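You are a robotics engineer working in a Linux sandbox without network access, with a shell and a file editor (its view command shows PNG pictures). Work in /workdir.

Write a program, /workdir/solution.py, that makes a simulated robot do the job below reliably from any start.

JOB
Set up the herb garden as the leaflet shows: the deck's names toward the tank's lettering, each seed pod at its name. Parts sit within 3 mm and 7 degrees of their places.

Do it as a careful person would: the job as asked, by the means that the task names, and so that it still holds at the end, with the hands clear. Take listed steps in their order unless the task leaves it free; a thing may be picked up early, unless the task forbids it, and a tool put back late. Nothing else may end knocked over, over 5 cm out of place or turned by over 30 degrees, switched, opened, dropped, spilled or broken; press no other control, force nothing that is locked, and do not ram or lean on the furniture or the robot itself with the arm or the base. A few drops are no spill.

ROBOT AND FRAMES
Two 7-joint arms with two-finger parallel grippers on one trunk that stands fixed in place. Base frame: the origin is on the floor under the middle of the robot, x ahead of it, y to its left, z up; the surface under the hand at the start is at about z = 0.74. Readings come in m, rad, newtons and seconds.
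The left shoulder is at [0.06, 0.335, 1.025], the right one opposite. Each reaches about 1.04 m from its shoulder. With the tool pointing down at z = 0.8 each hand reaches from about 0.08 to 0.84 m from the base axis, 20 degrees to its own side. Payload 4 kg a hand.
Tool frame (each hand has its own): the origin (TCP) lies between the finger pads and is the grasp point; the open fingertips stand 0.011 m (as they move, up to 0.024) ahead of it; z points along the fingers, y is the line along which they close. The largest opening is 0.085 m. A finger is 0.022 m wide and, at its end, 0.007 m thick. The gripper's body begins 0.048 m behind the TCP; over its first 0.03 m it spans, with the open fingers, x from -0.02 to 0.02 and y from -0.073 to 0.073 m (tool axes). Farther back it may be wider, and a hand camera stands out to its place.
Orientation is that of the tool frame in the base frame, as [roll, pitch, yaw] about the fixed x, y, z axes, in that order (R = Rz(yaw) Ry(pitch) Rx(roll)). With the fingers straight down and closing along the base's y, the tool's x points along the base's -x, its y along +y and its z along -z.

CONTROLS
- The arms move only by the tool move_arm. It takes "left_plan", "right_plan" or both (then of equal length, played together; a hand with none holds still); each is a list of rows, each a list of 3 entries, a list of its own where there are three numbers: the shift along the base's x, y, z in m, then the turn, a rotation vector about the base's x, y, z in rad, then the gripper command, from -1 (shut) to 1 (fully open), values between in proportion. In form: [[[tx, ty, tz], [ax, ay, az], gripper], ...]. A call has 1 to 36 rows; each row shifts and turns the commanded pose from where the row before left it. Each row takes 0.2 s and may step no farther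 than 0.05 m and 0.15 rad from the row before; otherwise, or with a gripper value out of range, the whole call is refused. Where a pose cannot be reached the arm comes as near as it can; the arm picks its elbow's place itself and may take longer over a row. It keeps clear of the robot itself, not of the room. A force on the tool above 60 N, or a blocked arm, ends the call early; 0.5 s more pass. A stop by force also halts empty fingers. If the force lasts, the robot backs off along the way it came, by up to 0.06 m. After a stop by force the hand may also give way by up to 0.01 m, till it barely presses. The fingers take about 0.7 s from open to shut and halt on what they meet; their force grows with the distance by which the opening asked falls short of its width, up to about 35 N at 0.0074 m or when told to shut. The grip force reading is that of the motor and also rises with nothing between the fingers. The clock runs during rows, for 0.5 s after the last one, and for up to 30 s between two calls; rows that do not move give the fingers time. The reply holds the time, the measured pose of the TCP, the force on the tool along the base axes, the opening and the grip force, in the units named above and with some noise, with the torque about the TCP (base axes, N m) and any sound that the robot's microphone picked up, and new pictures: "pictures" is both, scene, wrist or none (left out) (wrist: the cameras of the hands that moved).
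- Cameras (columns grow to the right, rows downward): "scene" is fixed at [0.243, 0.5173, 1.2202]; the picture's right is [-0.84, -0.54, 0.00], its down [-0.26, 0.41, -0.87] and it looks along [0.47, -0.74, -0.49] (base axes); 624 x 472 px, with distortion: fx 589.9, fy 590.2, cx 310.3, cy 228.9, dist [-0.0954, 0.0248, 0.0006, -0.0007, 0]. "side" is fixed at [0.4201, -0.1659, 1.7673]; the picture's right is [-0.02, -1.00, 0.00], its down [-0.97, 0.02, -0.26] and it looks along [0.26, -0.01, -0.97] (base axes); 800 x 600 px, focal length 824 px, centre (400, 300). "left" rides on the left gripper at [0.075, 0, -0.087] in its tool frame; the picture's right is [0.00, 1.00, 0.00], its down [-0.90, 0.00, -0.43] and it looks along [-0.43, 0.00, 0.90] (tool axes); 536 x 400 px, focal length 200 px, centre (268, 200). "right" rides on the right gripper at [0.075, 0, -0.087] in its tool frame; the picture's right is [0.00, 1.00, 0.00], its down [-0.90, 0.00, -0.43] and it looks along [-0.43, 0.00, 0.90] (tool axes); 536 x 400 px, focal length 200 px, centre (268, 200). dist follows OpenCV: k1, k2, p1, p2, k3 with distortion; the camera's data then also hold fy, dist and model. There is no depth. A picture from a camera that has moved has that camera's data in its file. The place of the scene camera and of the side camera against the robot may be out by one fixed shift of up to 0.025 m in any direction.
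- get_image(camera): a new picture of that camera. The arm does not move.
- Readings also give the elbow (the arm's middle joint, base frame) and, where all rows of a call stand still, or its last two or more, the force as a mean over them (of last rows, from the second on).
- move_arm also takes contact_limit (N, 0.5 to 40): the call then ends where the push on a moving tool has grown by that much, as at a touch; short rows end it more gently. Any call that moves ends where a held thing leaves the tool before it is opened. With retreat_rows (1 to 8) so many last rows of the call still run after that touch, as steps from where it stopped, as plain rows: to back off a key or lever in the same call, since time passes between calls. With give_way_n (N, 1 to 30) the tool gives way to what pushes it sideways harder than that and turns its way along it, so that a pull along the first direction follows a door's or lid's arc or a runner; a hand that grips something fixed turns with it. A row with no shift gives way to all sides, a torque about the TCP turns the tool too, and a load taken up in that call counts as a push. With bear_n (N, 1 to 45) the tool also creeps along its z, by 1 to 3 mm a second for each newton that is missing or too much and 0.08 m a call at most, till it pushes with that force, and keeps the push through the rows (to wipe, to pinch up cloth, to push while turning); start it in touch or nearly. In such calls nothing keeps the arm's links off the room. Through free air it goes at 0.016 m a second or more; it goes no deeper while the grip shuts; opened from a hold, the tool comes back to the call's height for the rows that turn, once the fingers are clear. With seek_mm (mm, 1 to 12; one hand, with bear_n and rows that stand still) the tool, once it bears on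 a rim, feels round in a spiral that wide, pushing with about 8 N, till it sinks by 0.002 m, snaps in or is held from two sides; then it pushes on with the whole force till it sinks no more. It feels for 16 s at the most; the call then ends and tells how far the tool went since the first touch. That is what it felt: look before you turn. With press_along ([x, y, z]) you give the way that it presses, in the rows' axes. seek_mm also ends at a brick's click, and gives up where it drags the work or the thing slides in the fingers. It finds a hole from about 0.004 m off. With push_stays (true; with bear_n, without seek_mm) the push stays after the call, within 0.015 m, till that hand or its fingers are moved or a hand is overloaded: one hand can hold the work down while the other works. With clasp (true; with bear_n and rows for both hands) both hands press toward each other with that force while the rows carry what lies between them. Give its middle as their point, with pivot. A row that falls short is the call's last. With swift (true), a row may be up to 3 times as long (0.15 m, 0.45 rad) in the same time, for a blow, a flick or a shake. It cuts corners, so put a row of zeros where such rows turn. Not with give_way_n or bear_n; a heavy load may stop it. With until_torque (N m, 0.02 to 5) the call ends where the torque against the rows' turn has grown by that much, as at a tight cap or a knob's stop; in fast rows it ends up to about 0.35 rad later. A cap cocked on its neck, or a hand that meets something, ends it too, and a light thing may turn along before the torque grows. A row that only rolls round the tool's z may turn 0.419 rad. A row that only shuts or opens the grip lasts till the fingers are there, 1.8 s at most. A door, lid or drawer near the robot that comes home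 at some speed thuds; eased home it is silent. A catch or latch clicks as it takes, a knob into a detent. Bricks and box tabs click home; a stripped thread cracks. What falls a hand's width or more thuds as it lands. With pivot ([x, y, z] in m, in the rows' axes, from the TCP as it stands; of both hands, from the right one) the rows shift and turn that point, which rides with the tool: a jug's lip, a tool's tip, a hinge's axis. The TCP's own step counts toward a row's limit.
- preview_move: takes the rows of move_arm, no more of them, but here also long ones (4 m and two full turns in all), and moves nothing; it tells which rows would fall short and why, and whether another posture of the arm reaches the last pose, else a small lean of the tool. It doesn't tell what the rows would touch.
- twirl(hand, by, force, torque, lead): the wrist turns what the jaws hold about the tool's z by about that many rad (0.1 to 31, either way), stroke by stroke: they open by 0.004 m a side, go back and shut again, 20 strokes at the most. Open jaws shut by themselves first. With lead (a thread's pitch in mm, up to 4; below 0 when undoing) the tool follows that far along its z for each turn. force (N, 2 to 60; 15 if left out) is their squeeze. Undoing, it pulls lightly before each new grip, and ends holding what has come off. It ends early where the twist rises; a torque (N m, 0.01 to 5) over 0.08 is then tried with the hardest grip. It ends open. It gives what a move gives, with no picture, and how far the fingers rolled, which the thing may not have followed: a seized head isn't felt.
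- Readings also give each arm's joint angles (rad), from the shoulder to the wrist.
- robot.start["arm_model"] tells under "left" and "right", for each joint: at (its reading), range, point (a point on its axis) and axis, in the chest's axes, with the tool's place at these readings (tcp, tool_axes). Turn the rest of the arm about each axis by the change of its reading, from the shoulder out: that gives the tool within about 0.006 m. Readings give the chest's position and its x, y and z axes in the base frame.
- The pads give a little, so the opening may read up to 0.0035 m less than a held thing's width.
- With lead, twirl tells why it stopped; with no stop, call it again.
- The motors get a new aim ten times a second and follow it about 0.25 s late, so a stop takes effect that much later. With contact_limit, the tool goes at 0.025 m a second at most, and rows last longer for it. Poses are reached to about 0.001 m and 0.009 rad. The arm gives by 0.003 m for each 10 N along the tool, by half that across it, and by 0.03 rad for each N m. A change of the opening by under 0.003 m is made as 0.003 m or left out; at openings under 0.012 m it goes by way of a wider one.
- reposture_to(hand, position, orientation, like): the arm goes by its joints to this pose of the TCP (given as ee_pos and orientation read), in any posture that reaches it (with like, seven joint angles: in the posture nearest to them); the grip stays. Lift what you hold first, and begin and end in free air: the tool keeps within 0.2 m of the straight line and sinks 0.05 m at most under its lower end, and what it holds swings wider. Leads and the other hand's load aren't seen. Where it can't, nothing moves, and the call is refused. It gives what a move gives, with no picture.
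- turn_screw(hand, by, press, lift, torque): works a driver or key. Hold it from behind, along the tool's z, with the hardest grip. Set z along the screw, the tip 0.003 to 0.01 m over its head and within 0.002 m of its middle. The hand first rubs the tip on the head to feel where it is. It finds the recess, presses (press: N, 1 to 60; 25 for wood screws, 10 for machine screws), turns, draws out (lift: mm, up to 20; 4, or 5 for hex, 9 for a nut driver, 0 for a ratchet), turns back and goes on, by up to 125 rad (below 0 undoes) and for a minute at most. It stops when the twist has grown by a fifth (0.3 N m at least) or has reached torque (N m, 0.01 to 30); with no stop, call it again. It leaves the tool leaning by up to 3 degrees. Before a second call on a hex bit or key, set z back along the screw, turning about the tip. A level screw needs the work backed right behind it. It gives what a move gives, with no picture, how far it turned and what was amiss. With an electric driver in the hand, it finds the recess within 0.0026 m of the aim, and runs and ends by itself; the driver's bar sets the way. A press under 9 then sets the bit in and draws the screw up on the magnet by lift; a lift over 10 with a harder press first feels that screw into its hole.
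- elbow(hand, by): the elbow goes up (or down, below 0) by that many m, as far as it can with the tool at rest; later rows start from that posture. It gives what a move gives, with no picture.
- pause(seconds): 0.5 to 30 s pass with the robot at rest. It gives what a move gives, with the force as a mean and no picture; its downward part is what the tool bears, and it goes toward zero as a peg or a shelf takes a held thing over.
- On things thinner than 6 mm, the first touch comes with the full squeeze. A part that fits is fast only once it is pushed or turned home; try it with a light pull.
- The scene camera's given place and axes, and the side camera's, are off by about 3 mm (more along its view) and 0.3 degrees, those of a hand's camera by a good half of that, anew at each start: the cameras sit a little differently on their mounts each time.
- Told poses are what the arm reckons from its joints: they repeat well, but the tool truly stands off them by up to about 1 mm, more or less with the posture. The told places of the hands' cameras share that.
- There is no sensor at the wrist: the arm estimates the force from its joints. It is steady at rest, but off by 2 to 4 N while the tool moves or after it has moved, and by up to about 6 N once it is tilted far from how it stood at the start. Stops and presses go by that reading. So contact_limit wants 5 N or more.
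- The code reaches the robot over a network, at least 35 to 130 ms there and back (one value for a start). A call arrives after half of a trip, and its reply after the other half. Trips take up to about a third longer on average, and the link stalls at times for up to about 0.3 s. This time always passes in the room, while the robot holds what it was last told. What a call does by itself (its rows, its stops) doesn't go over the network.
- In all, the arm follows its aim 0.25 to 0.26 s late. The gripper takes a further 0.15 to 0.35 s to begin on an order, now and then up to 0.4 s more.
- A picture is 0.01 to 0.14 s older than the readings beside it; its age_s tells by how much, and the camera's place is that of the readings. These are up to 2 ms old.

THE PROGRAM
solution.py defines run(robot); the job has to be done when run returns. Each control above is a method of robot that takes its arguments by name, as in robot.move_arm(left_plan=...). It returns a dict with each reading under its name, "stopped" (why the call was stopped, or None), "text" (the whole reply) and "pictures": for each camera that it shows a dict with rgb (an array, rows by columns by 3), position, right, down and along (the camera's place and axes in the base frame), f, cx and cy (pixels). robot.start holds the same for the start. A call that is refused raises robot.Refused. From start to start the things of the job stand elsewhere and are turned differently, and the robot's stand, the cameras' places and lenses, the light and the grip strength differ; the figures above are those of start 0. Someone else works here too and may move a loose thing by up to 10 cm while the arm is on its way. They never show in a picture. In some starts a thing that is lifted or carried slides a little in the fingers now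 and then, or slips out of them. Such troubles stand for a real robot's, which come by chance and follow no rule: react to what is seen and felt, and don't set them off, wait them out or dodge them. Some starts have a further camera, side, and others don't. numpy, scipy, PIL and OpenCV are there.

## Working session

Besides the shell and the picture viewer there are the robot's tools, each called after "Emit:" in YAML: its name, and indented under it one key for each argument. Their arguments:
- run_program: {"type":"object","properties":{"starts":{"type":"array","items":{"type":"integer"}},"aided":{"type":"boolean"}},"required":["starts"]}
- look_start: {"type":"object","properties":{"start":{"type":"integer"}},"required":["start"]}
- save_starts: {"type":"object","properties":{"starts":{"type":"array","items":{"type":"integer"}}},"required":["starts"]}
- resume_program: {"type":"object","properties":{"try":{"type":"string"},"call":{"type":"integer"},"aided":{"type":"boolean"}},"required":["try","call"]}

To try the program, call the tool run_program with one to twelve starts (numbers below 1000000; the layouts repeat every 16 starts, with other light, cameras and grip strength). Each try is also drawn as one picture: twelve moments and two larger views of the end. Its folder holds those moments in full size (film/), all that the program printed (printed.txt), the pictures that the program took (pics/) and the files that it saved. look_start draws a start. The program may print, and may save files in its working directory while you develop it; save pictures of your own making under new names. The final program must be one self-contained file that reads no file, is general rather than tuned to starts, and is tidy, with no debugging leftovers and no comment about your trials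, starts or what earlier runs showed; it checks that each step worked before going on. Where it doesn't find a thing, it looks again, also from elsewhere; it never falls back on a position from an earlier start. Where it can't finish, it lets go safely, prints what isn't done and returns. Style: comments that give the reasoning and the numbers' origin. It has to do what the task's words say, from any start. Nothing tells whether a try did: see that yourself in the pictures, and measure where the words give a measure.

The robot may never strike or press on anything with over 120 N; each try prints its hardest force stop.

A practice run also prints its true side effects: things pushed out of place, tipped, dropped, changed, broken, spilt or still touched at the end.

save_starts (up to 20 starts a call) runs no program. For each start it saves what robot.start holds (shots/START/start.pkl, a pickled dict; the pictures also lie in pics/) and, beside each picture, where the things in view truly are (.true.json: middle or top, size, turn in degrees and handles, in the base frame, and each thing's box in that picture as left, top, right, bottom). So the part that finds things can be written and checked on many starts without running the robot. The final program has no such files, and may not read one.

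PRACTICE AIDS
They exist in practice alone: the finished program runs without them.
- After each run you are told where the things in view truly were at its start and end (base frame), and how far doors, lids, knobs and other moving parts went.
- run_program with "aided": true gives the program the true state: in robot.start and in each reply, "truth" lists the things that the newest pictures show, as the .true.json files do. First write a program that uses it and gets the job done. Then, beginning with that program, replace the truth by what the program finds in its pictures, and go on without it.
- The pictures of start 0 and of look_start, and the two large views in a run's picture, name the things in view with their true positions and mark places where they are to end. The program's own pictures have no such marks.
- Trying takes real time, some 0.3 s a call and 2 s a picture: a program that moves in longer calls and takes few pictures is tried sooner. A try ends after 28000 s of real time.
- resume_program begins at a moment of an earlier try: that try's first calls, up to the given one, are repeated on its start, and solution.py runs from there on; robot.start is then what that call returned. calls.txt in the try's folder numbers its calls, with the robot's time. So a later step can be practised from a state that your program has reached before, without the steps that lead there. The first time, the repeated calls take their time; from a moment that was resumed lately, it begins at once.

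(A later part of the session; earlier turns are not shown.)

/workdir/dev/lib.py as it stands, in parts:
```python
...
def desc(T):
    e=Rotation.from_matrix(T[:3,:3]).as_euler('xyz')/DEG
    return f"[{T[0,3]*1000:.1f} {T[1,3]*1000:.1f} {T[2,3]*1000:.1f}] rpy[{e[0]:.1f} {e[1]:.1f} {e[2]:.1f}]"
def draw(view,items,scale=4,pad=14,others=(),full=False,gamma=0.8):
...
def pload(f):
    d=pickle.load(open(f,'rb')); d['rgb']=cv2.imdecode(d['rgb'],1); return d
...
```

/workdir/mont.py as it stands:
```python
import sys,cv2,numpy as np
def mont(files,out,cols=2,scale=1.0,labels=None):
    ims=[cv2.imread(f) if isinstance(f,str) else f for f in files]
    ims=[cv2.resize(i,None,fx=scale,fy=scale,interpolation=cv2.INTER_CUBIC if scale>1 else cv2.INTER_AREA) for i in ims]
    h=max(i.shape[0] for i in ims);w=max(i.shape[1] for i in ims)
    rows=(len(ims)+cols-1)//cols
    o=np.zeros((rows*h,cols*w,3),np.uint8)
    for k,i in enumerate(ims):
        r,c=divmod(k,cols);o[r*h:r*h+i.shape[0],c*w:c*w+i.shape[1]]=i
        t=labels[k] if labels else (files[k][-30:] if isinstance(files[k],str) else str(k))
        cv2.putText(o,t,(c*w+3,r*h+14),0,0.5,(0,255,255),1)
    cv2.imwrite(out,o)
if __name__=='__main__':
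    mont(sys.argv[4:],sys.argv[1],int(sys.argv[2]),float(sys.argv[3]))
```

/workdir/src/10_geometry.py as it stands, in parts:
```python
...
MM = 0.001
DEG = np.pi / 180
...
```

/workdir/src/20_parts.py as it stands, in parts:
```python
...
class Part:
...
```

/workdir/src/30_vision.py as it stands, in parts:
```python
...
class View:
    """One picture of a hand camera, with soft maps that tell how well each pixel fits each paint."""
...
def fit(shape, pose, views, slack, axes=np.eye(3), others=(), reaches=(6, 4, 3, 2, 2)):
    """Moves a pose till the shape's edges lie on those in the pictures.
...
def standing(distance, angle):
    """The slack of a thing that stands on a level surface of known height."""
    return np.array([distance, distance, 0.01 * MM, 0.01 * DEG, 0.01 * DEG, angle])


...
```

```bash
cd /workdir; sed -e 's/stopped in row \([0-9]*\) ([a-z]* hand): the force on the tool changed by as much as was asked; the commanded pose now lies on the row.s line, as far along as the tool got/TOUCH\1/g' runs/007_start0/printed.txt > /tmp/p.txt; grep -E "^==|down|push|mount|MOVED|LOST|!|preview" /tmp/p.txt | cut -c1-220; sed -n 1,45p /tmp/p.txt | cut -c1-230
```

```text
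  (v000)  (v001)  (v002)  (v003)  (v004)  (v005)  (v006)  (v007)mount left [0.1 1.5 2.2 | 0.1 0.1 -0.1] 0.99 <est-true [-0.1 0.2 0.5] yaw -88.6/-89 tilt 0.0/0 z [0.74, 0.769]>
  (v008)  (v009)  (v010)mount right [1.0 -1.2 -2.5 | -0.1 0.1 -0.0] 1.0 <est-true [-0.3 0.  0.5] yaw -88.5/-89 tilt 0.0/0 z [0.74, 0.769]>
== pump right cost 1.0 az 13 lean 6 tw -45 st 0.554 -> az 5 lean 6 tw -26 st 0.607 61.8
  (v017)   ! right 98.4 TOUCH8 []
 down rise 0 [-0.5 -0.2 -0.1][0. 0.1 0. ] [0.3 0.4 2.8] TOUCH8 [] <est-true [-0.  0.2 -1. ] yaw -84.6/-85 tilt 0.0/1 z [0.744, 0.79]>
  (v018)   ! right 102.0 TOUCH9 []
 push [-0.6 -0.2 -0.1][0. 0.1 0. ] [ 0.3 -0.3  3.1] TOUCH9 [] <est-true [-0.  0.2 -1. ] yaw -84.6/-85 tilt 0.0/1 z [0.744, 0.79]>
== deck right cost 0.1 az 2 lean -0 tw -37 st 0.482 -> az 5 lean -0 tw -26 st 0.648 105.7
  (v025)   ! right 135.7 TOUCH8 []
 down rise 0 [ 0.4 -0.2 0.9][0.3 0.2 0.2] [1.3 1.7 2.9] TOUCH8 [] <est-true [-0.6 0.2 -0.5] yaw -84.6/-85 tilt 0.0/0 z [0.793, 0.822]>
  (v026)   ! right 139.1 TOUCH9 []
 push [0.6 0.1 0.9][ 0.3 -0.  0.1] [-0.3  1.1  3.7] TOUCH9 [] <est-true [-0.6 0.2 -0.5] yaw -84.6/-85 tilt 0.0/0 z [0.793, 0.822]>
== basket left cost 3.2 az 325 lean 12 tw -4 st 0.668 -> az 305 lean 12 tw -7 st 0.670 44.8
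  (v033) down rise 6 [-0. -0.5 6. ][-0.  0.2 0.2] [0.6 0.3 0.6] None [] <est-true [ 0.3 0.1 -3. ] yaw -54.5/-130 tilt 0.0/2 z [0.777, 0.817]>
== basket left cost 3.9 az 303 lean 18 tw -20 st 0.668 -> az 290 lean 18 tw -19 st 0.688 187.7
  (v041) down rise 6 [ 0.2 -0.2 5.9][-0. -0.4 0.2] [-0.5 -0.1  1.1] None [] <est-true [ 0.3 -1.8 -2. ] yaw -69.8/-84 tilt 0.0/2 z [0.776, 0.815]>
preview refuses 4.0932970125133785
preview refuses 4.095325445524406
preview refuses 4.096815200655797
preview refuses 4.135788073459432
preview refuses 4.139306261601851
preview refuses 4.139630554274541
preview refuses 4.179539353906015
preview refuses 4.194486108311727
preview refuses 4.198233501578347
preview refuses 4.222030414852068
== basket right cost 4.2 az 51 lean 18 tw -1 st 0.686 -> az 110 lean 18 tw 83 st 0.665 147.4
  (v049) down rise 6 [-0.  0.2 5.5][-0.  0. -0.2] [-0.8  1.   2.3] None [] <est-true [-0.9 1.6 -2. ] yaw 110.4/-40 tilt 0.0/2 z [0.776, 0.816]>
== basket right cost 3.5 az 52 lean 12 tw 5 st 0.674 -> az 80 lean 12 tw 58 st 0.625 281.4
  (v057) down rise 5 [ 0.5 -0.1 4.7][-0.1 0.1 -0.1] [-0.2  0.2  0.7] None [] <est-true [-1.5 1.1 -3. ] yaw 80.5/-55 tilt 0.0/2 z [0.777, 0.816]>
== basil right cost 1.3 az 47 lean 6 tw 44 st 0.436 -> az 80 lean 6 tw 41 st 0.662 316.7
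  (v065) down rise 0 [ 0.3 0.8 -1.2][ 0.1 -0.1 0.2] [-1.7 -0.3  4.2] None [] <est-true [-1.1 1. -0. ] yaw 80.2/-69 tilt 0.0/6 z [0.78, 0.831]>
  (v066) push [ 1.1 0.9 -2.2][ 0.3 -0.3 0.2] [-4.6 -1.3 12.9] None [] <est-true [-1.1 -0.  1. ] yaw 80.2/-69 tilt 0.0/4 z [0.779, 0.829]>
== dill right cost 1.3 az 58 lean 0 tw 42 st 0.505 -> az 80 lean -0 tw 46 st 0.664 360.9
  (v073) down rise 0 [ 0.6 -0.5 -1.9][-0.3 -0.2 0.3] [-2.3 -0.9  3. ] None [] <est-true [-1.2 1.  1. ] yaw 80.4/-54 tilt 0.0/1 z [0.78, 0.828]>
  (v074) push [ 0.9 -0.4 -1.9][-0.1 -0.5 0.1] [-4.6 -1.9 12.4] None [] <est-true [-2.2 1.  1. ] yaw 80.4/-54 tilt 0.0/1 z [0.78, 0.828]>
== chive right cost 1.2 az 59 lean 0 tw 47 st 0.421 -> az 80 lean -0 tw 53 st 0.649 406.2
  (v081)   ! right 440.1 TOUCH6 []
 down rise 2 [-0.1 -0.5 30.8][ 0.2 -0.1 -0.1] [ 0.2 -0.7  1.4] TOUCH6 [] <est-true [ -0.1  2.5 -32. ] yaw 80.5/-69 tilt 0.0/9 z [0.811, 0.863]>
== thyme right cost 1.2 az 65 lean 0 tw 60 st 0.504 -> az 81 lean -0 tw 58 st 0.644 444.0
  (v089)   ! right 475.9 TOUCH6 []
 down rise 2 [ 0.4 -0.2 30.9][ 0.2 -0.3 0. ] [-1.2 -1.9  0.8] TOUCH6 [] <est-true [ -0.8  3.2 -32. ] yaw 80.6/-84 tilt 0.0/9 z [0.811, 0.863]>
== dome right cost 0.3 az 68 lean 0 tw 55 st 0.557 -> az 95 lean -0 tw 56 st 0.679 479.5
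  (v097)   ! right 517.5 TOUCH16 []
 down rise 0 [-0.4 0.1 7.9][-0.2 0.2 -0.1] [ 2.7 -0.2  2.3] TOUCH16 [] <est-true [ -0.2 -0.2 -11.5] yaw 95.2/-55 tilt 0.0/1 z [0.814, 0.852]>
  (v098) push [0.3 0.6 7.5][-0.3 -0.2 -0.2] [ 0.9 -0.9 12. ] None [] <est-true [ -0.2 -1.2 -10.5] yaw 95.2/-55 tilt 0.0/0 z [0.814, 0.851]>
== dome right cost 0.3 az 71 lean 0 tw 65 st 0.583 -> az 95 lean -0 tw 61 st 0.663 524.5
  (v105)   ! right 560.9 TOUCH17 []
 down rise 0 [0.2 0.3 6.1][-0. 0. 0.] [-1.6  1.8 -0.4] TOUCH17 [] <est-true [ -1.2 -2.2 -11.5] yaw 95.4/-69 tilt 0.0/1 z [0.814, 0.852]>
  (v106) push [0.7 0.7 5.7][-0.2 -0.2 -0.1] [-2.4  0.6  7.7] None [] <est-true [ -1.2 -2.2 -11.5] yaw 95.4/-69 tilt 0.0/0 z [0.814, 0.851]>
== dome right cost 0.3 az 73 lean 0 tw 59 st 0.643 -> az 95 lean -0 tw 68 st 0.648 567.9
  (v113)   ! right 604.4 TOUCH9 []
 down rise 0 [ 3.3 -3.8 23.1][-0.2 -0.8 -0.4] [-1.7  2.2 -8.2] TOUCH9 [] <est-true [ -4.3  3. -28.5] yaw 95.5/-66 tilt 0.0/25 z [0.822, 0.878]>
  (v114) push [ 5.3 -4.8 22. ][ 0. -1.1 -0.5] [-3.  -0.1  1.2] None [] <est-true [ -5.3  4. -27.5] yaw 95.5/-65 tilt 0.0/26 z [0.82, 0.878]>
== dome right cost 1.3 az 3 lean 18 tw -5 st 0.665 -> az 66 lean 18 tw 43 st 0.596 611.2
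  (v121)   ! right 648.8 TOUCH8 []
 down rise 0 [ 0.8 0.4 26.1][ 0. -0.3 -0.2] [-3.8  1.2  0.6] TOUCH8 [] <est-true [ -1.4 -1.1 -33.5] yaw 65.6/5 tilt 0.0/2 z [0.835, 0.874]>
  (v122) push [ 1.4 0.5 25.5][ 0.1 -0.2 -0.2] [-2.3  0.7 11. ] None [] <est-true [ -2.4 -1.1 -32.5] yaw 65.6/5 tilt 0.0/2 z [0.834, 0.874]>
== post left cost 4.4 az 279 lean 38 tw -48 st 0.495 -> az 185 lean -52 tw -123 st 0.660 240.1
  (v129)   ! left 699.8 TOUCH23 []
 down rise 0 [ 0.1 -0.4 22.7][-0.1 0.  0. ] [ 2.9 -0.5  4.6] TOUCH23 [] <est-true [ 1.3  0.2 -22. ] yaw 94.2/-86 tilt 0.0/1 z [0.765, 0.925]>
  (v130) push [ 0.2 -0.8 22.5][ 0. -0.1 -0. ] [ 0.3  1.3 12.1] None [] <est-true [ 1.3  0.2 -22. ] yaw 94.2/-86 tilt 0.0/1 z [0.765, 0.925]>
== hood right cost 1.4 az 270 lean 12 tw -80 st 0.508 -> az 4 lean 12 tw -26 st 0.668 659.3
== hood right cost 1.2 az 270 lean 12 tw -80 st 0.508 -> az 4 lean 12 tw -26 st 0.668 717.8
  (v000)  (v001)  (v002)  (v003)  (v004)  (v005)  (v006)  (v007)mount left [0.1 1.5 2.2 | 0.1 0.1 -0.1] 0.99 <est-true [-0.1 0.2 0.5] yaw -88.6/-89 tilt 0.0/0 z [0.74, 0.769]>
  (v008)  (v009)  (v010)mount right [1.0 -1.2 -2.5 | -0.1 0.1 -0.0] 1.0 <est-true [-0.3 0.  0.5] yaw -88.5/-89 tilt 0.0/0 z [0.74, 0.769]>
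  (v011) refit tank m 0.93 n 256 moved [-0.5 0.4 -0. ][-0.  0.  0.3] <est-true [-0.5 0.4 -0. ] yaw -84.7/-85 tilt 0.0/0 z [0.74, 0.8]>
== pump right cost 1.0 az 13 lean 6 tw -45 st 0.554 -> az 5 lean 6 tw -26 st 0.607 61.8
  (v012) refit pump m 0.75 n 81 moved [-1. -0.3 -0. ][0. 0. 0.4] <est-true [-1. -0.3 -0. ] yaw -76.6/-77 tilt 0.0/0 z [0.74, 0.786]>
  (v013) refit pump m 0.69 n 79 moved [ 0.9 -0.3 -0. ][-0.  0. -0.2] <est-true [-0. -0.5 -0. ] yaw -76.8/-77 tilt 0.0/0 z [0.74, 0.786]>
 gap 0.0399 [-0.5  0.6 -0.2] 34.9
  (v014) held pump m 0.76 n 48 moved [-1.7 0.1 1. ][ 0.1 -0.9 -0. ] <est-true [-0.6 0.3 -1.2] yaw -76.7/-77 tilt 1.0/0 z [0.824, 0.87]> was <est-true [0.6 0.7 0. ] yaw -76.7/-77 tilt 0.1/0 z [0.824, 0.87]>
  (v015) held pump m 0.84 n 51 moved [ 0. -0. -0.2][ 0.1 -0.6 -0. ] <est-true [-0.6 0.3 -1.3] yaw -84.6/-85 tilt 0.5/1 z [0.771, 0.818]> was <est-true [-0.8 0.3 -1.5] yaw -84.7/-85 tilt 0.2/1 z [0.771, 0.818]>
 refit tank m 0.76 n 186 moved [ 0.4 0.2 -0. ][-0.  0.  0.1] <est-true [-0.1 0.7 -0. ] yaw -84.6/-85 tilt 0.0/0 z [0.74, 0.8]>
  (v016) held pump m 0.83 n 49 moved [0.1 0.1 0.1][-0.  0.8 -0. ] <est-true [-0.2 0.5 -0.9] yaw -84.6/-85 tilt 0.5/1 z [0.76, 0.807]> was <est-true [-0.1 0.6 -0.8] yaw -84.6/-85 tilt 0.5/1 z [0.76, 0.807]>
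 refit tank m 0.74 n 168 moved [ 0.1 -0.2 -0. ][-0. 0. -0.] <est-true [-0.1 0.4 -0. ] yaw -84.6/-85 tilt 0.0/0 z [0.74, 0.8]>
  (v017)   ! right 98.4 TOUCH8 []
 down rise 0 [-0.5 -0.2 -0.1][0. 0.1 0. ] [0.3 0.4 2.8] TOUCH8 [] <est-true [-0.  0.2 -1. ] yaw -84.6/-85 tilt 0.0/1 z [0.744, 0.79]>
  (v018)   ! right 102.0 TOUCH9 []
 push [-0.6 -0.2 -0.1][0. 0.1 0. ] [ 0.3 -0.3  3.1] TOUCH9 [] <est-true [-0.  0.2 -1. ] yaw -84.6/-85 tilt 0.0/1 z [0.744, 0.79]>
  (v019) refit pump m 0.68 n 70 moved [ 0.7 -0. -0. ][ 0.  0. -0.3] <est-true [-0.3 0.2 -1. ] yaw -85.0/-85 tilt 0.0/0 z [0.744, 0.79]>
== deck right cost 0.1 az 2 lean -0 tw -37 st 0.482 -> az 5 lean -0 tw -26 st 0.648 105.7
  (v020) refit deck m 0.99 n 427 moved [-0.3 0.2 -0. ][0. 0. 0.1] <est-true [-0.6 0.2 0.5] yaw -88.4/-89 tilt 0.0/0 z [0.74, 0.769]>
  (v021) refit deck m 0.88 n 351 moved [ 0.6 0.1 -0. ][0. 0. 0.1] <est-true [-0.  0.3 0.5] yaw -88.4/-89 tilt 0.0/0 z [0.74, 0.769]>
 gap 0.012 [1.2 0.6 2.4] 34.9
  (v022) held deck m 0.97 n 368 moved [-0.4 0.1 0. ][ 0.1 -0.3 0.1] <est-true [ 0.1 0. -0.5] yaw -88.5/-89 tilt 0.3/0 z [0.825, 0.854]> was <est-true [ 0.4 0.1 -0.5] yaw -88.4/-89 tilt 0.0/0 z [0.825, 0.854]>
  (v023) held deck m 0.61 n 368 moved [-0.  0.1 -0. ][ 0.1 -0.2 -0. ] <est-true [-0.6 0.1 -0.2] yaw -84.7/-85 tilt 0.4/0 z [0.819, 0.849]> was <est-true [-0.6 0.2 -0.3] yaw -84.7/-85 tilt 0.3/0 z [0.819, 0.849]>
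 refit tank m 0.91 n 79 moved [-0.4 0.2 0. ][-0. 0. -0.] <est-true [-0.5 0.6 -0. ] yaw -84.7/-85 tilt 0.0/0 z [0.74, 0.8]>
  (v024) held deck m 0.55 n 368 moved [-0.1 0.  0.1][ 0.  0.2 -0.1] <est-true [-0.  0.3 0.4] yaw -84.4/-85 tilt 0.3/1 z [0.807, 0.838]> was <est-true [0.1 0.3 0.4] yaw -84.5/-85 tilt 0.2/1 z [0.807, 0.838]>
 refit tank m 0.92 n 78 moved [-0.1 -0.2 0. ][-0.  0.  0.1] <est-true [-0.6 0.4 -0. ] yaw -84.6/-85 tilt 0.0/0 z [0.74, 0.8]>
  (v025)   ! right 135.7 TOUCH8 []
 down rise 0 [ 0.4 -0.2 0.9][0.3 0.2 0.2] [1.3 1.7 2.9] TOUCH8 [] <est-true [-0.6 0.2 -0.5] yaw -84.6/-85 tilt 0.0/0 z [0.793, 0.822]>
  (v026)   ! right 139.1 TOUCH9 []
 push [0.6 0.1 0.9][ 0.3 -0.  0.1] [-0.3  1.1  3.7] TOUCH9 [] <est-true [-0.6 0.2 -0.5] yaw -84.6/-85 tilt 0.0/0 z [0.793, 0.822]>
  (v027) refit deck m 0.61 n 399 moved [ 0.5 -0.1 0. ][-0.  0.  0.1] <est-true [-0.1 0.1 -0.5] yaw -84.5/-85 tilt 0.0/0 z [0.793, 0.822]>
== basket left cost 3.2 az 325 lean 12 tw -4 st 0.668 -> az 305 lean 12 tw -7 st 0.670 44.8
  (v028) refit basket m 0.87 n 87 moved [-1. -0.5 0. ][0. 0. 0.] <est-true [-1. -0.5 0. ] yaw -110.0/-110 tilt 0.0/0 z [0.74, 0.778]>
  (v029) refit basket m 0.71 n 85 moved [0.8 0.4 0. ][ 0. 0. -0.] <est-true [-0.2 -0.2 0. ] yaw -110.0/-110 tilt 0.0/0 z [0.74, 0.778]>
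 gap 0.0369 [ 1.7 -1.1 -0.6] 34.6
  (v030) held basket m 0.82 n 74 moved [-0.6 -0. -0.8][ 0. -1.8 0. ] <est-true [-0.6 0.1 0.4] yaw -35.0/-110 tilt 1.9/0 z [0.845, 0.883]> was <est-true [-0.5 -0.1 -0.2] yaw -35.0/-110 tilt 0.1/0 z [0.845, 0.883]>
  (v031) held basket m 0.64 n 71 moved [ 0.9 -0. -1.1][0. 0.4 0. ] <est-true [0. 0.5 1.9] yaw -54.7/-130 tilt 0.6/2 z [0.821, 0.861]> was <est-true [-0.2 0.9 0.6] yaw -54.7/-130 tilt 0.2/2 z [0.821, 0.861]>
 refit deck m 0.86 n 267 moved [ 0.2 -0.  0. ][ 0.  0. -0.2] <est-true [ 0.1 0.1 -0.5] yaw -84.7/-85 tilt 0.0/0 z [0.793, 0.822]>
  (v032) held basket m 0.71 n 72 moved [ 0.5 0. -1.2][ 0. -1.1 0. ] <est-true [ 0.1 -0.4 3.4] yaw -54.7/-130 tilt 1.2/1 z [0.809, 0.848]> was <est-true [-0.2 0.1 2.2] yaw -54.7/-130 tilt 0.3/1 z [0.809, 0.848]>
 refit deck m 0.86 n 246 moved [ 0.1 -0.1 0. ][ 0. -0. -0.1] <est-true [ 0.2 -0. -0.5] yaw -84.8/-85 tilt 0.0/0 z [0.793, 0.822]>
  (v033) down rise 6 [-0. -0.5 6. ][-0.  0.2 0.2] [0.6 0.3 0.6] None [] <est-true [ 0.3 0.1 -3. ] yaw -54.5/-130 tilt 0.0/2 z [0.777, 0.817]>
  (v034)  (v035) refit basket m 0.65 n 78 moved [-1.  0.7 0. ][ 0. 0. -0.] <est-true [-0.8 0.8 -1. ] yaw -54.5/-130 tilt 0.0/0 z [0.776, 0.814]>
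== basket left cost 3.9 az 303 lean 18 tw -20 st 0.668 -> az 290 lean 18 tw -19 st 0.688 187.7
  (v036) refit basket m 0.86 n 78 moved [-1.2 0.5 0. ][-0. -0. -0.] <est-true [-1.2 0.5 0. ] yaw -72.0/-72 tilt 0.0/0 z [0.74, 0.778]>
  (v037) refit basket m 0.75 n 87 moved [0.7 0.1 0. ][-0. 0. -0.] <est-true [-0.4 0.6 0. ] yaw -72.0/-72 tilt 0.0/0 z [0.74, 0.778]>
```

View /workdir/runs/007_start0/film.png

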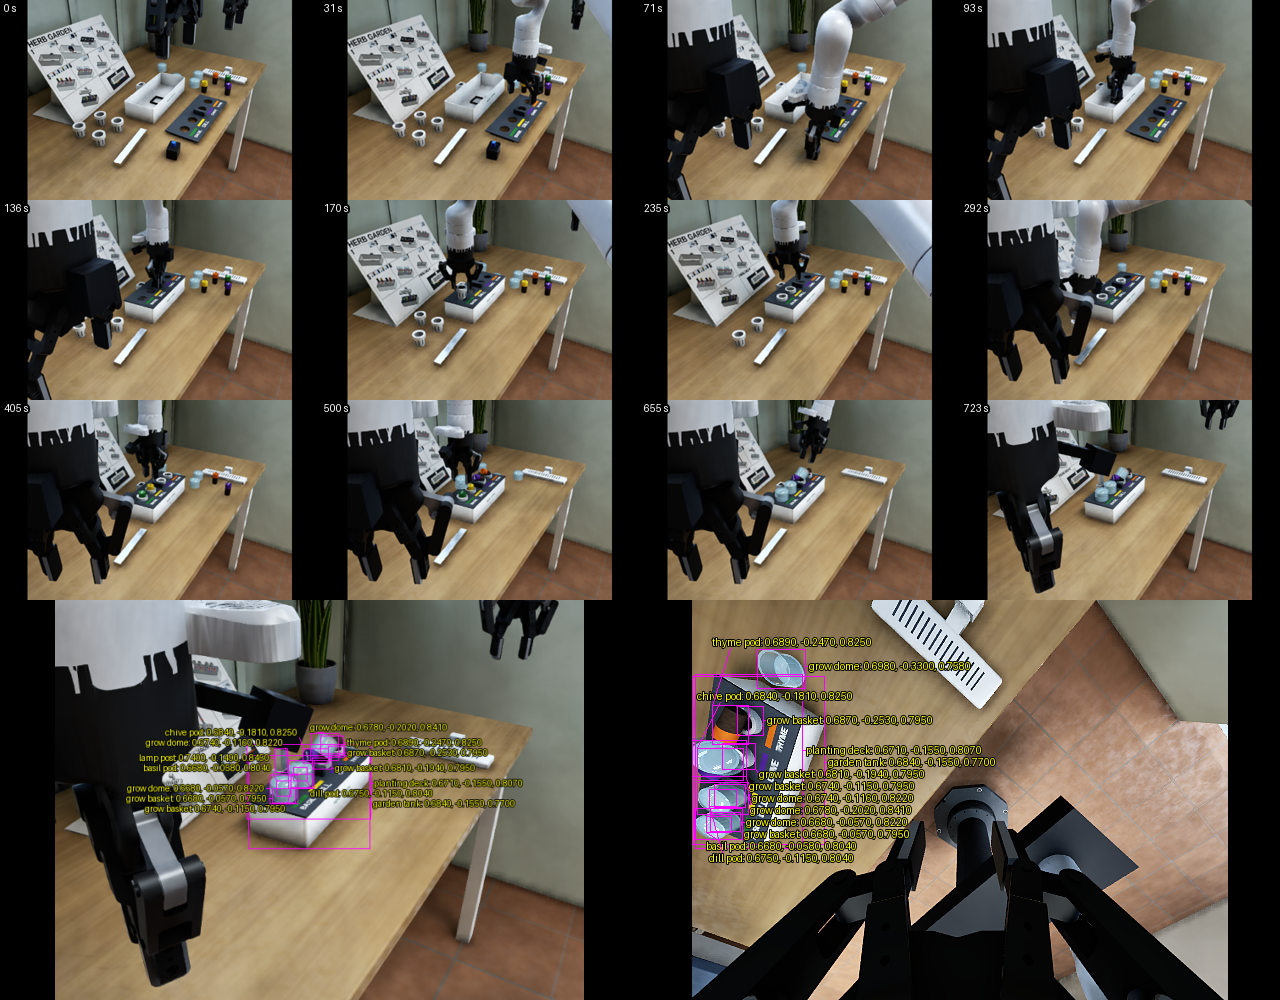

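```bash
cd /workdir; awk '/== basil/,/== post/' /tmp/p.txt | grep -v -E "push|!|gap" | sed -e 's/yaw [^ ]* //g' | cut -c1-190 | head -64
```

```text
== basil right cost 1.3 az 47 lean 6 tw 44 st 0.436 -> az 80 lean 6 tw 41 st 0.662 316.7
  (v060) refit basil m 0.73 n 82 moved [ 0.3 0.3 -0. ][-0. 0. -0.] <est-true [ 0.3 0.3 -0. ] tilt 0.0/0 z [0.74, 0.788]>
  (v061) refit basil m 0.89 n 86 moved [ 0.2 -0.2 -0. ][-0. 0. -0.] <est-true [ 0.4 0.1 -0. ] tilt 0.0/0 z [0.74, 0.788]>
  (v062) held basil m 0.82 n 64 moved [-1.1 0.4 0.8][-0.2 -1. -0. ] <est-true [ 0.2 0.7 -0.5] tilt 1.5/1 z [0.845, 0.894]> was <est-true [0.4 1.4 0.4] tilt 0.4/1 z [0.845, 0.894]>
  (v063) held basil m 0.71 n 65 moved [-0.3 0.1 0.3][-0.1 -0. -0. ] <est-true [-0.3 0. -1.1] tilt 0.1/1 z [0.831, 0.879]> was <est-true [-0.4 0.3 -0.7] tilt 0.1/1 z [0.831, 0.879]>
 refit basket m 0.76 n 49 moved [-0.2 0.8 0. ][-0. 0. -0.] <est-true [ 0.  0.7 -1. ] tilt 0.0/0 z [0.776, 0.814]>
  (v064) held basil m 0.81 n 64 moved [ 4.5 -0.1 0.4][0. 6.8 0. ] <est-true [-0.1 1.4 -1.6] tilt 7.1/1 z [0.82, 0.869]> was <est-true [-0.3 -0.3 -1.7] tilt 0.4/1 z [0.82, 0.869]>
 refit basket m 0.74 n 28 moved [-1.1 -0.7 0. ][-0. -0. 0.] <est-true [-1.1 -0. -1. ] tilt 0.0/0 z [0.776, 0.814]>
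  (v065) down rise 0 [ 0.3 0.8 -1.2][ 0.1 -0.1 0.2] [-1.7 -0.3  4.2] None [] <est-true [-1.1 1. -0. ] tilt 0.0/6 z [0.78, 0.831]>
  (v067) refit basil m 0.77 n 48 moved [ 1.3 0.5 -0. ][-0. 0. 0.] <est-true [0.2 1.5 1. ] tilt 0.0/0 z [0.78, 0.828]>
== dill right cost 1.3 az 58 lean 0 tw 42 st 0.505 -> az 80 lean -0 tw 46 st 0.664 360.9
  (v068) refit dill m 0.79 n 83 moved [ 0.3 0.5 -0. ][-0. 0. -0.] <est-true [ 0.3 0.5 -0. ] tilt 0.0/0 z [0.74, 0.788]>
  (v069) refit dill m 0.95 n 87 moved [ 0.1 -0.1 -0. ][-0. 0. 0.] <est-true [ 0.4 0.3 -0. ] tilt 0.0/0 z [0.74, 0.788]>
  (v070) held dill m 0.93 n 64 moved [-1.  0.3 0.8][-0.1 -0.9 -0. ] <est-true [-0.1 0.8 -0.7] tilt 1.0/1 z [0.853, 0.901]> was <est-true [0. 1.5 0.1] tilt 0.1/1 z [0.853, 0.901]>
  (v071) held dill m 0.81 n 63 moved [0. 0.1 0.3][-0.  0.4 -0. ] <est-true [ 0.1 -0.1 -1.7] tilt 0.2/1 z [0.831, 0.88]> was <est-true [ 0.1 -0. -1.4] tilt 0.2/1 z [0.831, 0.88]>
 refit basket m 0.76 n 49 moved [-0.6 -0.8 0. ][ 0. 0. -0.] <est-true [-1.  0.9 -1. ] tilt 0.0/0 z [0.776, 0.814]>
  (v072) held dill m 0.78 n 63 moved [ 0.2 -0. -0.3][-0.  0.1 -0. ] <est-true [ 0.3 -0.1 -1.2] tilt 0.1/1 z [0.821, 0.869]> was <est-true [ 0.3 -0.3 -1.5] tilt 0.2/1 z [0.821, 0.869]>
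 refit basket m 0.72 n 47 moved [-0.3 0.  0. ][-0. -0. 0.] <est-true [-1.2 1. -1. ] tilt 0.0/0 z [0.776, 0.814]>
  (v073) down rise 0 [ 0.6 -0.5 -1.9][-0.3 -0.2 0.3] [-2.3 -0.9  3. ] None [] <est-true [-1.2 1.  1. ] tilt 0.0/1 z [0.78, 0.828]>
  (v075) refit dill m 0.92 n 48 moved [ 1.5 0.6 -0. ][ 0. 0. -0.] <est-true [-0.7 1.5 1. ] tilt 0.0/0 z [0.78, 0.828]>
== chive right cost 1.2 az 59 lean 0 tw 47 st 0.421 -> az 80 lean -0 tw 53 st 0.649 406.2
  (v076) refit chive m 0.78 n 82 moved [-0.6 1.2 -0. ][-0. 0. 0.] <est-true [-0.6 1.2 -0. ] tilt 0.0/0 z [0.74, 0.788]>
  (v077) refit chive m 0.91 n 86 moved [ 0.3 -0.1 -0. ][-0. 0. -0.] <est-true [-0.3 1.1 -0. ] tilt 0.0/0 z [0.74, 0.788]>
  (v078) held chive m 0.87 n 63 moved [-1.  0.2 1.1][-0. -0.7 -0. ] <est-true [-0.4 -0.4 -1.1] tilt 0.7/0 z [0.855, 0.903]> was <est-true [-0.2 0.3 0.1] tilt 0.0/0 z [0.855, 0.903]>
  (v079) held chive m 0.74 n 63 moved [0. 0.1 0.4][-0.  0.5 -0. ] <est-true [-0.3 0.4 -2.2] tilt 0.3/0 z [0.833, 0.881]> was <est-true [-0.3 0.6 -1.8] tilt 0.2/0 z [0.833, 0.881]>
 refit basket m 0.71 n 49 moved [-0.8 -0.6 0. ][-0. 0. 0.] <est-true [-1.1 0.7 -1. ] tilt 0.0/0 z [0.776, 0.814]>
  (v080) held chive m 0.74 n 63 moved [ 6.4 -0.2 -1.1][ 0.1 8.9 -0. ] <est-true [ 0.1 3. -0.9] tilt 8.9/0 z [0.821, 0.869]> was <est-true [-0.2 0.4 -1.8] tilt 0.0/0 z [0.821, 0.869]>
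 refit basket m 0.71 n 41 moved [-0.1 -0.2 0. ][-0. -0. 0.] <est-true [-1.1 0.5 -1. ] tilt 0.0/0 z [0.776, 0.814]>
 down rise 2 [-0.1 -0.5 30.8][ 0.2 -0.1 -0.1] [ 0.2 -0.7  1.4] TOUCH6 [] <est-true [ -0.1  2.5 -32. ] tilt 0.0/9 z [0.811, 0.863]>
  (v082)  (v083) refit chive m 0.11 n 36 moved [ 1.4 -0. -0. ][-0. -0. 0.] <est-true [ -1.7 -10.5 -20. ] tilt 0.0/64 z [0.8, 0.85]>
== thyme right cost 1.2 az 65 lean 0 tw 60 st 0.504 -> az 81 lean -0 tw 58 st 0.644 444.0
  (v084) refit thyme m 0.89 n 83 moved [ 0.4 0.6 -0. ][-0. 0. -0.] <est-true [ 0.4 0.6 -0. ] tilt 0.0/0 z [0.74, 0.788]>
  (v085) refit thyme m 0.96 n 87 moved [ 0.1 0.2 -0. ][-0. 0. -0.] <est-true [ 0.5 0.8 -0. ] tilt 0.0/0 z [0.74, 0.788]>
  (v086) held thyme m 0.92 n 64 moved [-0.6 -0.  0.7][ 0.1 -0.9 0. ] <est-true [-0.3 0.8 -0.4] tilt 1.0/0 z [0.853, 0.901]> was <est-true [-0.2 1.  0.2] tilt 0.1/0 z [0.853, 0.901]>
  (v087) held thyme m 0.81 n 64 moved [ 0. -0.1 0.5][0.2 0.5 0. ] <est-true [ 0. -0.1 -1.7] tilt 0.4/1 z [0.831, 0.88]> was <est-true [ 0.1 0. -1.2] tilt 0.3/1 z [0.831, 0.88]>
 refit basket m 0.73 n 49 moved [-0.6 -0.8 0. ][ 0. 0. -0.] <est-true [-0.4 0.3 -1. ] tilt 0.0/0 z [0.776, 0.814]>
  (v088) held thyme m 0.71 n 63 moved [ 6.6 -0.1 -1.1][ 0.1 9.4 -0. ] <est-true [ 0.3 2.6 -0.6] tilt 9.3/0 z [0.82, 0.868]> was <est-true [-0.1 -0.1 -1.3] tilt 0.2/0 z [0.82, 0.868]>
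 refit basket m 0.66 n 42 moved [-0.4 -0.  0. ][-0. -0. 0.] <est-true [-0.8 0.2 -1. ] tilt 0.0/0 z [0.776, 0.814]>
 down rise 2 [ 0.4 -0.2 30.9][ 0.2 -0.3 0. ] [-1.2 -1.9  0.8] TOUCH6 [] <est-true [ -0.8  3.2 -32. ] tilt 0.0/9 z [0.811, 0.863]>
  (v090)  (v091) refit thyme m 0.13 n 35 moved [-1.2 0.5 -0. ][ 0. 0. -0.] <est-true [ -4. -12.3 -21. ] tilt 0.0/58 z [0.801, 0.85]>
== dome right cost 0.3 az 68 lean 0 tw 55 st 0.557 -> az 95 lean -0 tw 56 st 0.679 479.5
  (v092) refit dome m 0.71 n 56 moved [ 0.7 2.2 -0. ][-0. 0. -0.] <est-true [0.7 2.2 0.5] tilt 0.0/0 z [0.74, 0.777]>
  (v093) refit dome m 0.55 n 56 moved [ 0. -1.5 0. ][-0. 0. -0.] <est-true [0.7 0.7 0.5] tilt 0.0/0 z [0.74, 0.777]>
  (v094) held dome m 0.46 n 28 moved [-0.5 0.  0.4][-0. -0.4 0. ] <est-true [ 0.3 0.6 -0.2] tilt 0.4/0 z [0.853, 0.89]> was <est-true [0.4 1. 0.2] tilt 0.0/0 z [0.853, 0.89]>
  (v095) held dome m 0.52 n 28 moved [0.2 0. 0.3][-0. -0.2 0. ] <est-true [-0.7 -0.3 -0.9] tilt 0.4/0 z [0.851, 0.888]> was <est-true [-0.7 -0.6 -0.6] tilt 0.2/0 z [0.851, 0.888]>
 refit basket m 0.81 n 32 moved [0.6 0.1 0. ][ 0. 0. -0.] <est-true [-0.5 1.1 -1. ] tilt 0.0/0 z [0.776, 0.814]>
  (v096) held dome m 0.47 n 30 moved [-1.2 0.2 2.3][-0. -1.2 -0. ] <est-true [ 0.3 -0.4 -4.1] tilt 1.5/0 z [0.84, 0.877]> was <est-true [ 0.1 0.3 -1.7] tilt 0.3/0 z [0.84, 0.877]>
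 refit basket m 0.96 n 24 moved [0.3 0.7 0. ][-0. -0. 0.] <est-true [-0.2 1.8 -1. ] tilt 0.0/0 z [0.776, 0.814]>
 down rise 0 [-0.4 0.1 7.9][-0.2 0.2 -0.1] [ 2.7 -0.2  2.3] TOUCH16 [] <est-true [ -0.2 -0.2 -11.5] tilt 0.0/1 z [0.814, 0.852]>
  (v099) refit dome m 0.73 n 56 moved [ 1.1 -0.6 -0. ][-0. 0. 0.] <est-true [-0.1 1.2 -0.5] tilt 0.0/0 z [0.804, 0.841]>
== dome right cost 0.3 az 71 lean 0 tw 65 st 0.583 -> az 95 lean -0 tw 61 st 0.663 524.5
  (v100) refit dome m 0.90 n 56 moved [-0.1 -0. -0. ][-0. 0. -0.] <est-true [-0.1 -0.  0.5] tilt 0.0/0 z [0.74, 0.777]>
  (v101) refit dome m 0.63 n 56 moved [ 0.3 0.4 -0. ][-0. 0. -0.] <est-true [0.3 0.4 0.5] tilt 0.0/0 z [0.74, 0.777]>
  (v102) held dome m 0.75 n 31 moved [-2.1 -0.3 4.1][ 0.1 -1.6 -0. ] <est-true [-0.4 -0.3 -4. ] tilt 1.7/0 z [0.864, 0.901]> was <est-true [0.4 1.1 0. ] tilt 0.1/0 z [0.864, 0.901]>
  (v103) held dome m 0.69 n 31 moved [-0.5 0.  0.9][ 0. -0.6 0. ] <est-true [-0.4 -0.7 -4.9] tilt 0.9/1 z [0.855, 0.893]> was <est-true [-0.4 -0.4 -3.9] tilt 0.4/1 z [0.855, 0.893]>
 refit basket m 0.87 n 32 moved [1. 0.7 0. ][-0. 0. -0.] <est-true [-0.3 1.7 -1. ] tilt 0.0/0 z [0.776, 0.814]>
  (v104) held dome m 0.58 n 32 moved [-1.1 0.1 0.1][-0. -0.3 -0. ] <est-true [-0.4 -1.5 -4.6] tilt 0.4/2 z [0.843, 0.882]> was <est-true [-0.5 -0.5 -4.5] tilt 0.2/2 z [0.843, 0.882]>
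 refit basket m 0.97 n 24 moved [0.1 0.1 0. ][-0. 0. 0.] <est-true [-0.2 1.8 -1. ] tilt 0.0/0 z [0.776, 0.814]>
 down rise 0 [0.2 0.3 6.1][-0. 0. 0.] [-1.6  1.8 -0.4] TOUCH17 [] <est-true [ -1.2 -2.2 -11.5] tilt 0.0/1 z [0.814, 0.852]>
  (v107) refit dome m 0.76 n 56 moved [ 0.7 -1.1 -0. ][-0. 0. 0.] <est-true [-0.5 1.7 -0.5] tilt 0.0/0 z [0.804, 0.841]>
== dome right cost 0.3 az 73 lean 0 tw 59 st 0.643 -> az 95 lean -0 tw 68 st 0.648 567.9
  (v108) refit dome m 0.83 n 56 moved [-0.2 1.1 -0. ][-0. 0. 0.] <est-true [-0.2 1.1 0.5] tilt 0.0/0 z [0.74, 0.777]>
  (v109) refit dome m 0.62 n 56 moved [ 0.2 -0.6 -0. ][-0. 0. -0.] <est-true [0. 0.5 0.5] tilt 0.0/0 z [0.74, 0.777]>
  (v110) held dome m 0.54 n 27 moved [-0.6 0.  1.1][-0. -0.4 -0. ] <est-true [ 0.2 0.5 -0.7] tilt 0.5/0 z [0.865, 0.902]> was <est-true [0.3 1. 0.4] tilt 0.1/0 z [0.865, 0.902]>
```

```bash
cd /workdir; cat >> dev/lib.py <<'E'
def rview(run,n):
    d=pload(f'/workdir/runs/{run}/v{n:03d}.pkl'); v=View(d,d['gap'],d['mount']); v.d=d; v.path=f'v{n:03d}'
    v.parts=[Part(*p) for p in d['parts']]; return v
def crop(v,c=(268,230),r=(90,80),s=3):
    im=v.rgb[max(0,c[1]-r[1]):c[1]+r[1],max(0,c[0]-r[0]):c[0]+r[0],::-1]
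    return cv2.resize((255*(im/255)**0.8).astype(np.uint8),None,fx=s,fy=s,interpolation=cv2.INTER_CUBIC)
E
python - <<'E'
import sys; sys.path.insert(0,'/workdir/dev')
from lib import *
N=[31,32,33,79,80,81,95,96,97,127,128,129]
mont([crop(rview('007_start0',n),(268,215 if n<120 else 120),(80,70),2.5) for n in N],'/workdir/v/a.png',3,1,[str(n) for n in N])
E
```

```text
(no output)
```

View /workdir/v/a.png

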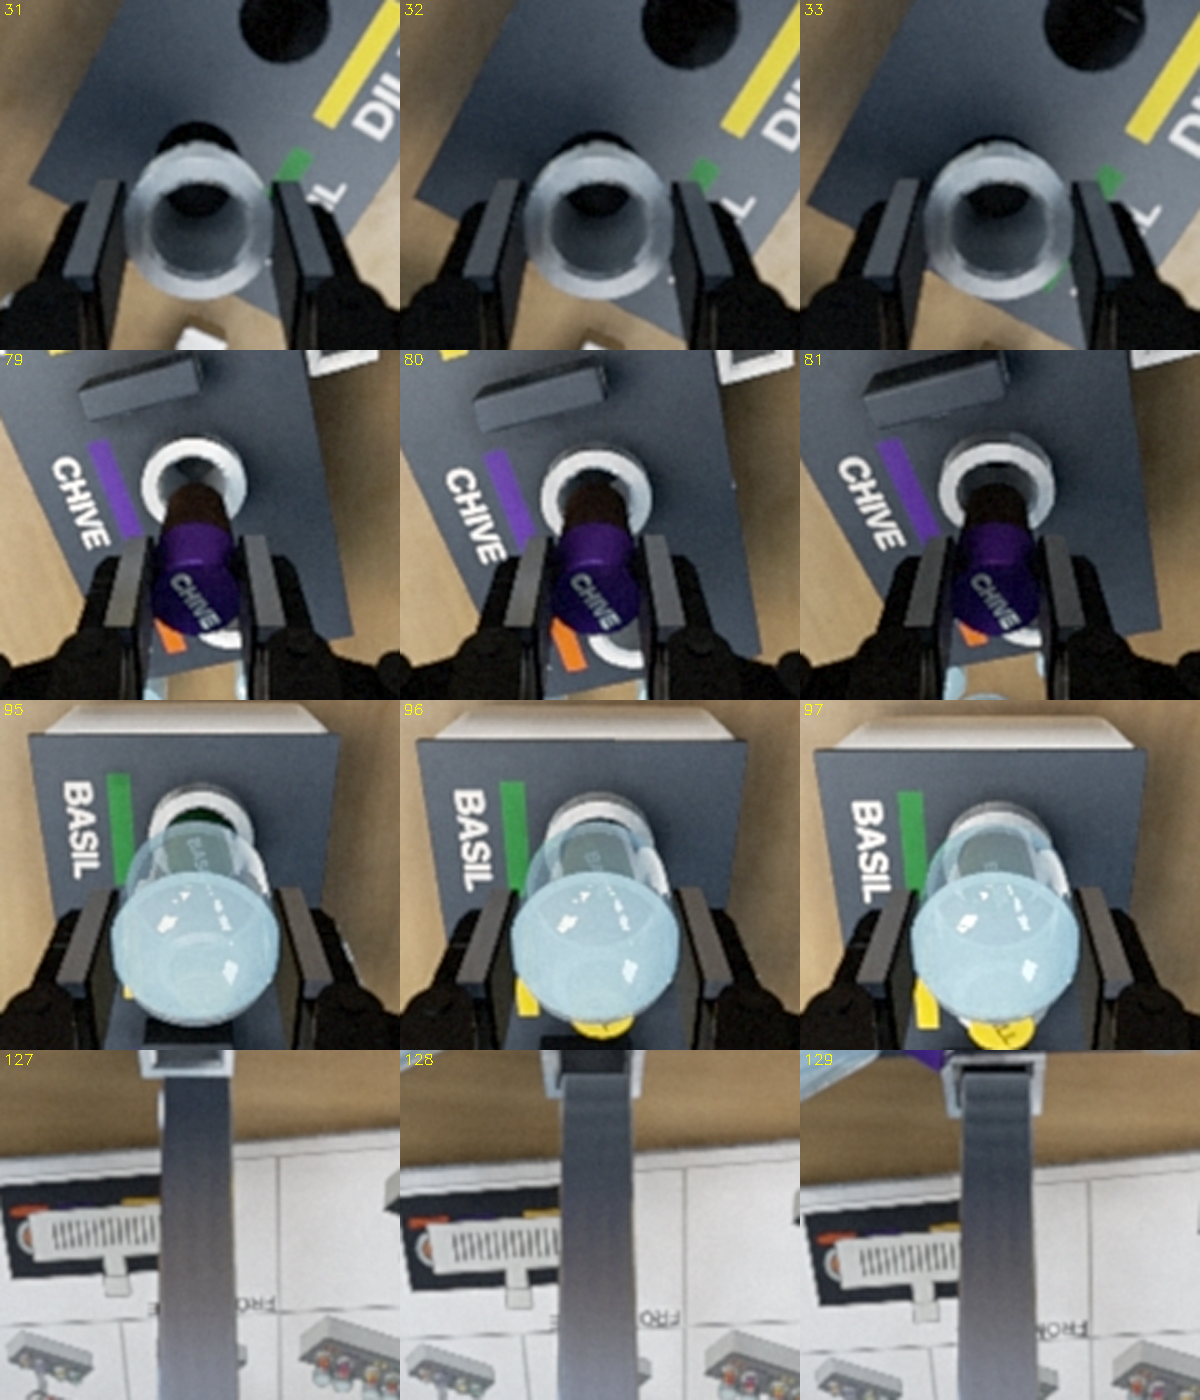

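```bash
cd /workdir; cat > /tmp/t3.py <<'E'
import sys; sys.path.insert(0,'/workdir/dev')
from lib import *
def show(n,kind,scale,slack=standing(4*MM,3*DEG),pad=8):
    v=rview('007_start0',n); c=[p for p in v.parts if p.kind==kind]
    p=min(c,key=lambda p:np.linalg.norm((p.middle-v.tool[:3,3])[:2])); o=[q for q in v.parts if q is not p]
    f=fit(p.shape,p.pose,[v],slack,others=o); print(n,kind,desc(f.pose),round(f.match,2))
    a=draw(v,[(p.shape,f.pose)],scale,pad,others=o); return a
mont([show(29,'basket',7),show(28,'basket',10),show(79,'basket',8),show(35,'basket',10),show(93,'dome',6),show(99,'dome',8),show(13,'pump',6),show(61,'basil',6),show(67,'basil',9)],'/workdir/v/a.png',3,1)
cv2.imwrite('/workdir/v/b.png',show(132,'hood',5))
E
python /tmp/t3.py
```

```text
29 basket [759.8 137.8 740.0] rpy[-0.0 0.0 -110.0] 0.71
28 basket [759.0 137.5 740.0] rpy[-0.0 -0.0 -110.0] 0.87
79 basket [679.9 -195.4 775.0] rpy[-0.0 -0.0 -84.5] 0.51
35 basket [667.2 -57.1 775.0] rpy[-0.0 0.0 -54.5] 0.66
93 dome [612.7 -352.4 740.0] rpy[-0.0 0.0 -82.0] 0.55
99 dome [667.9 -56.8 803.0] rpy[0.0 0.0 95.2] 0.73
13 pump [481.0 61.5 740.0] rpy[-0.0 -0.0 -76.9] 0.69
61 basil [495.4 -422.9 740.0] rpy[-0.0 -0.0 -103.0] 0.89
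67 basil [667.3 -56.5 781.0] rpy[0.0 0.0 80.2] 0.78
132 hood [537.7 -560.4 740.0] rpy[0.0 -0.0 -179.7] 0.29
```

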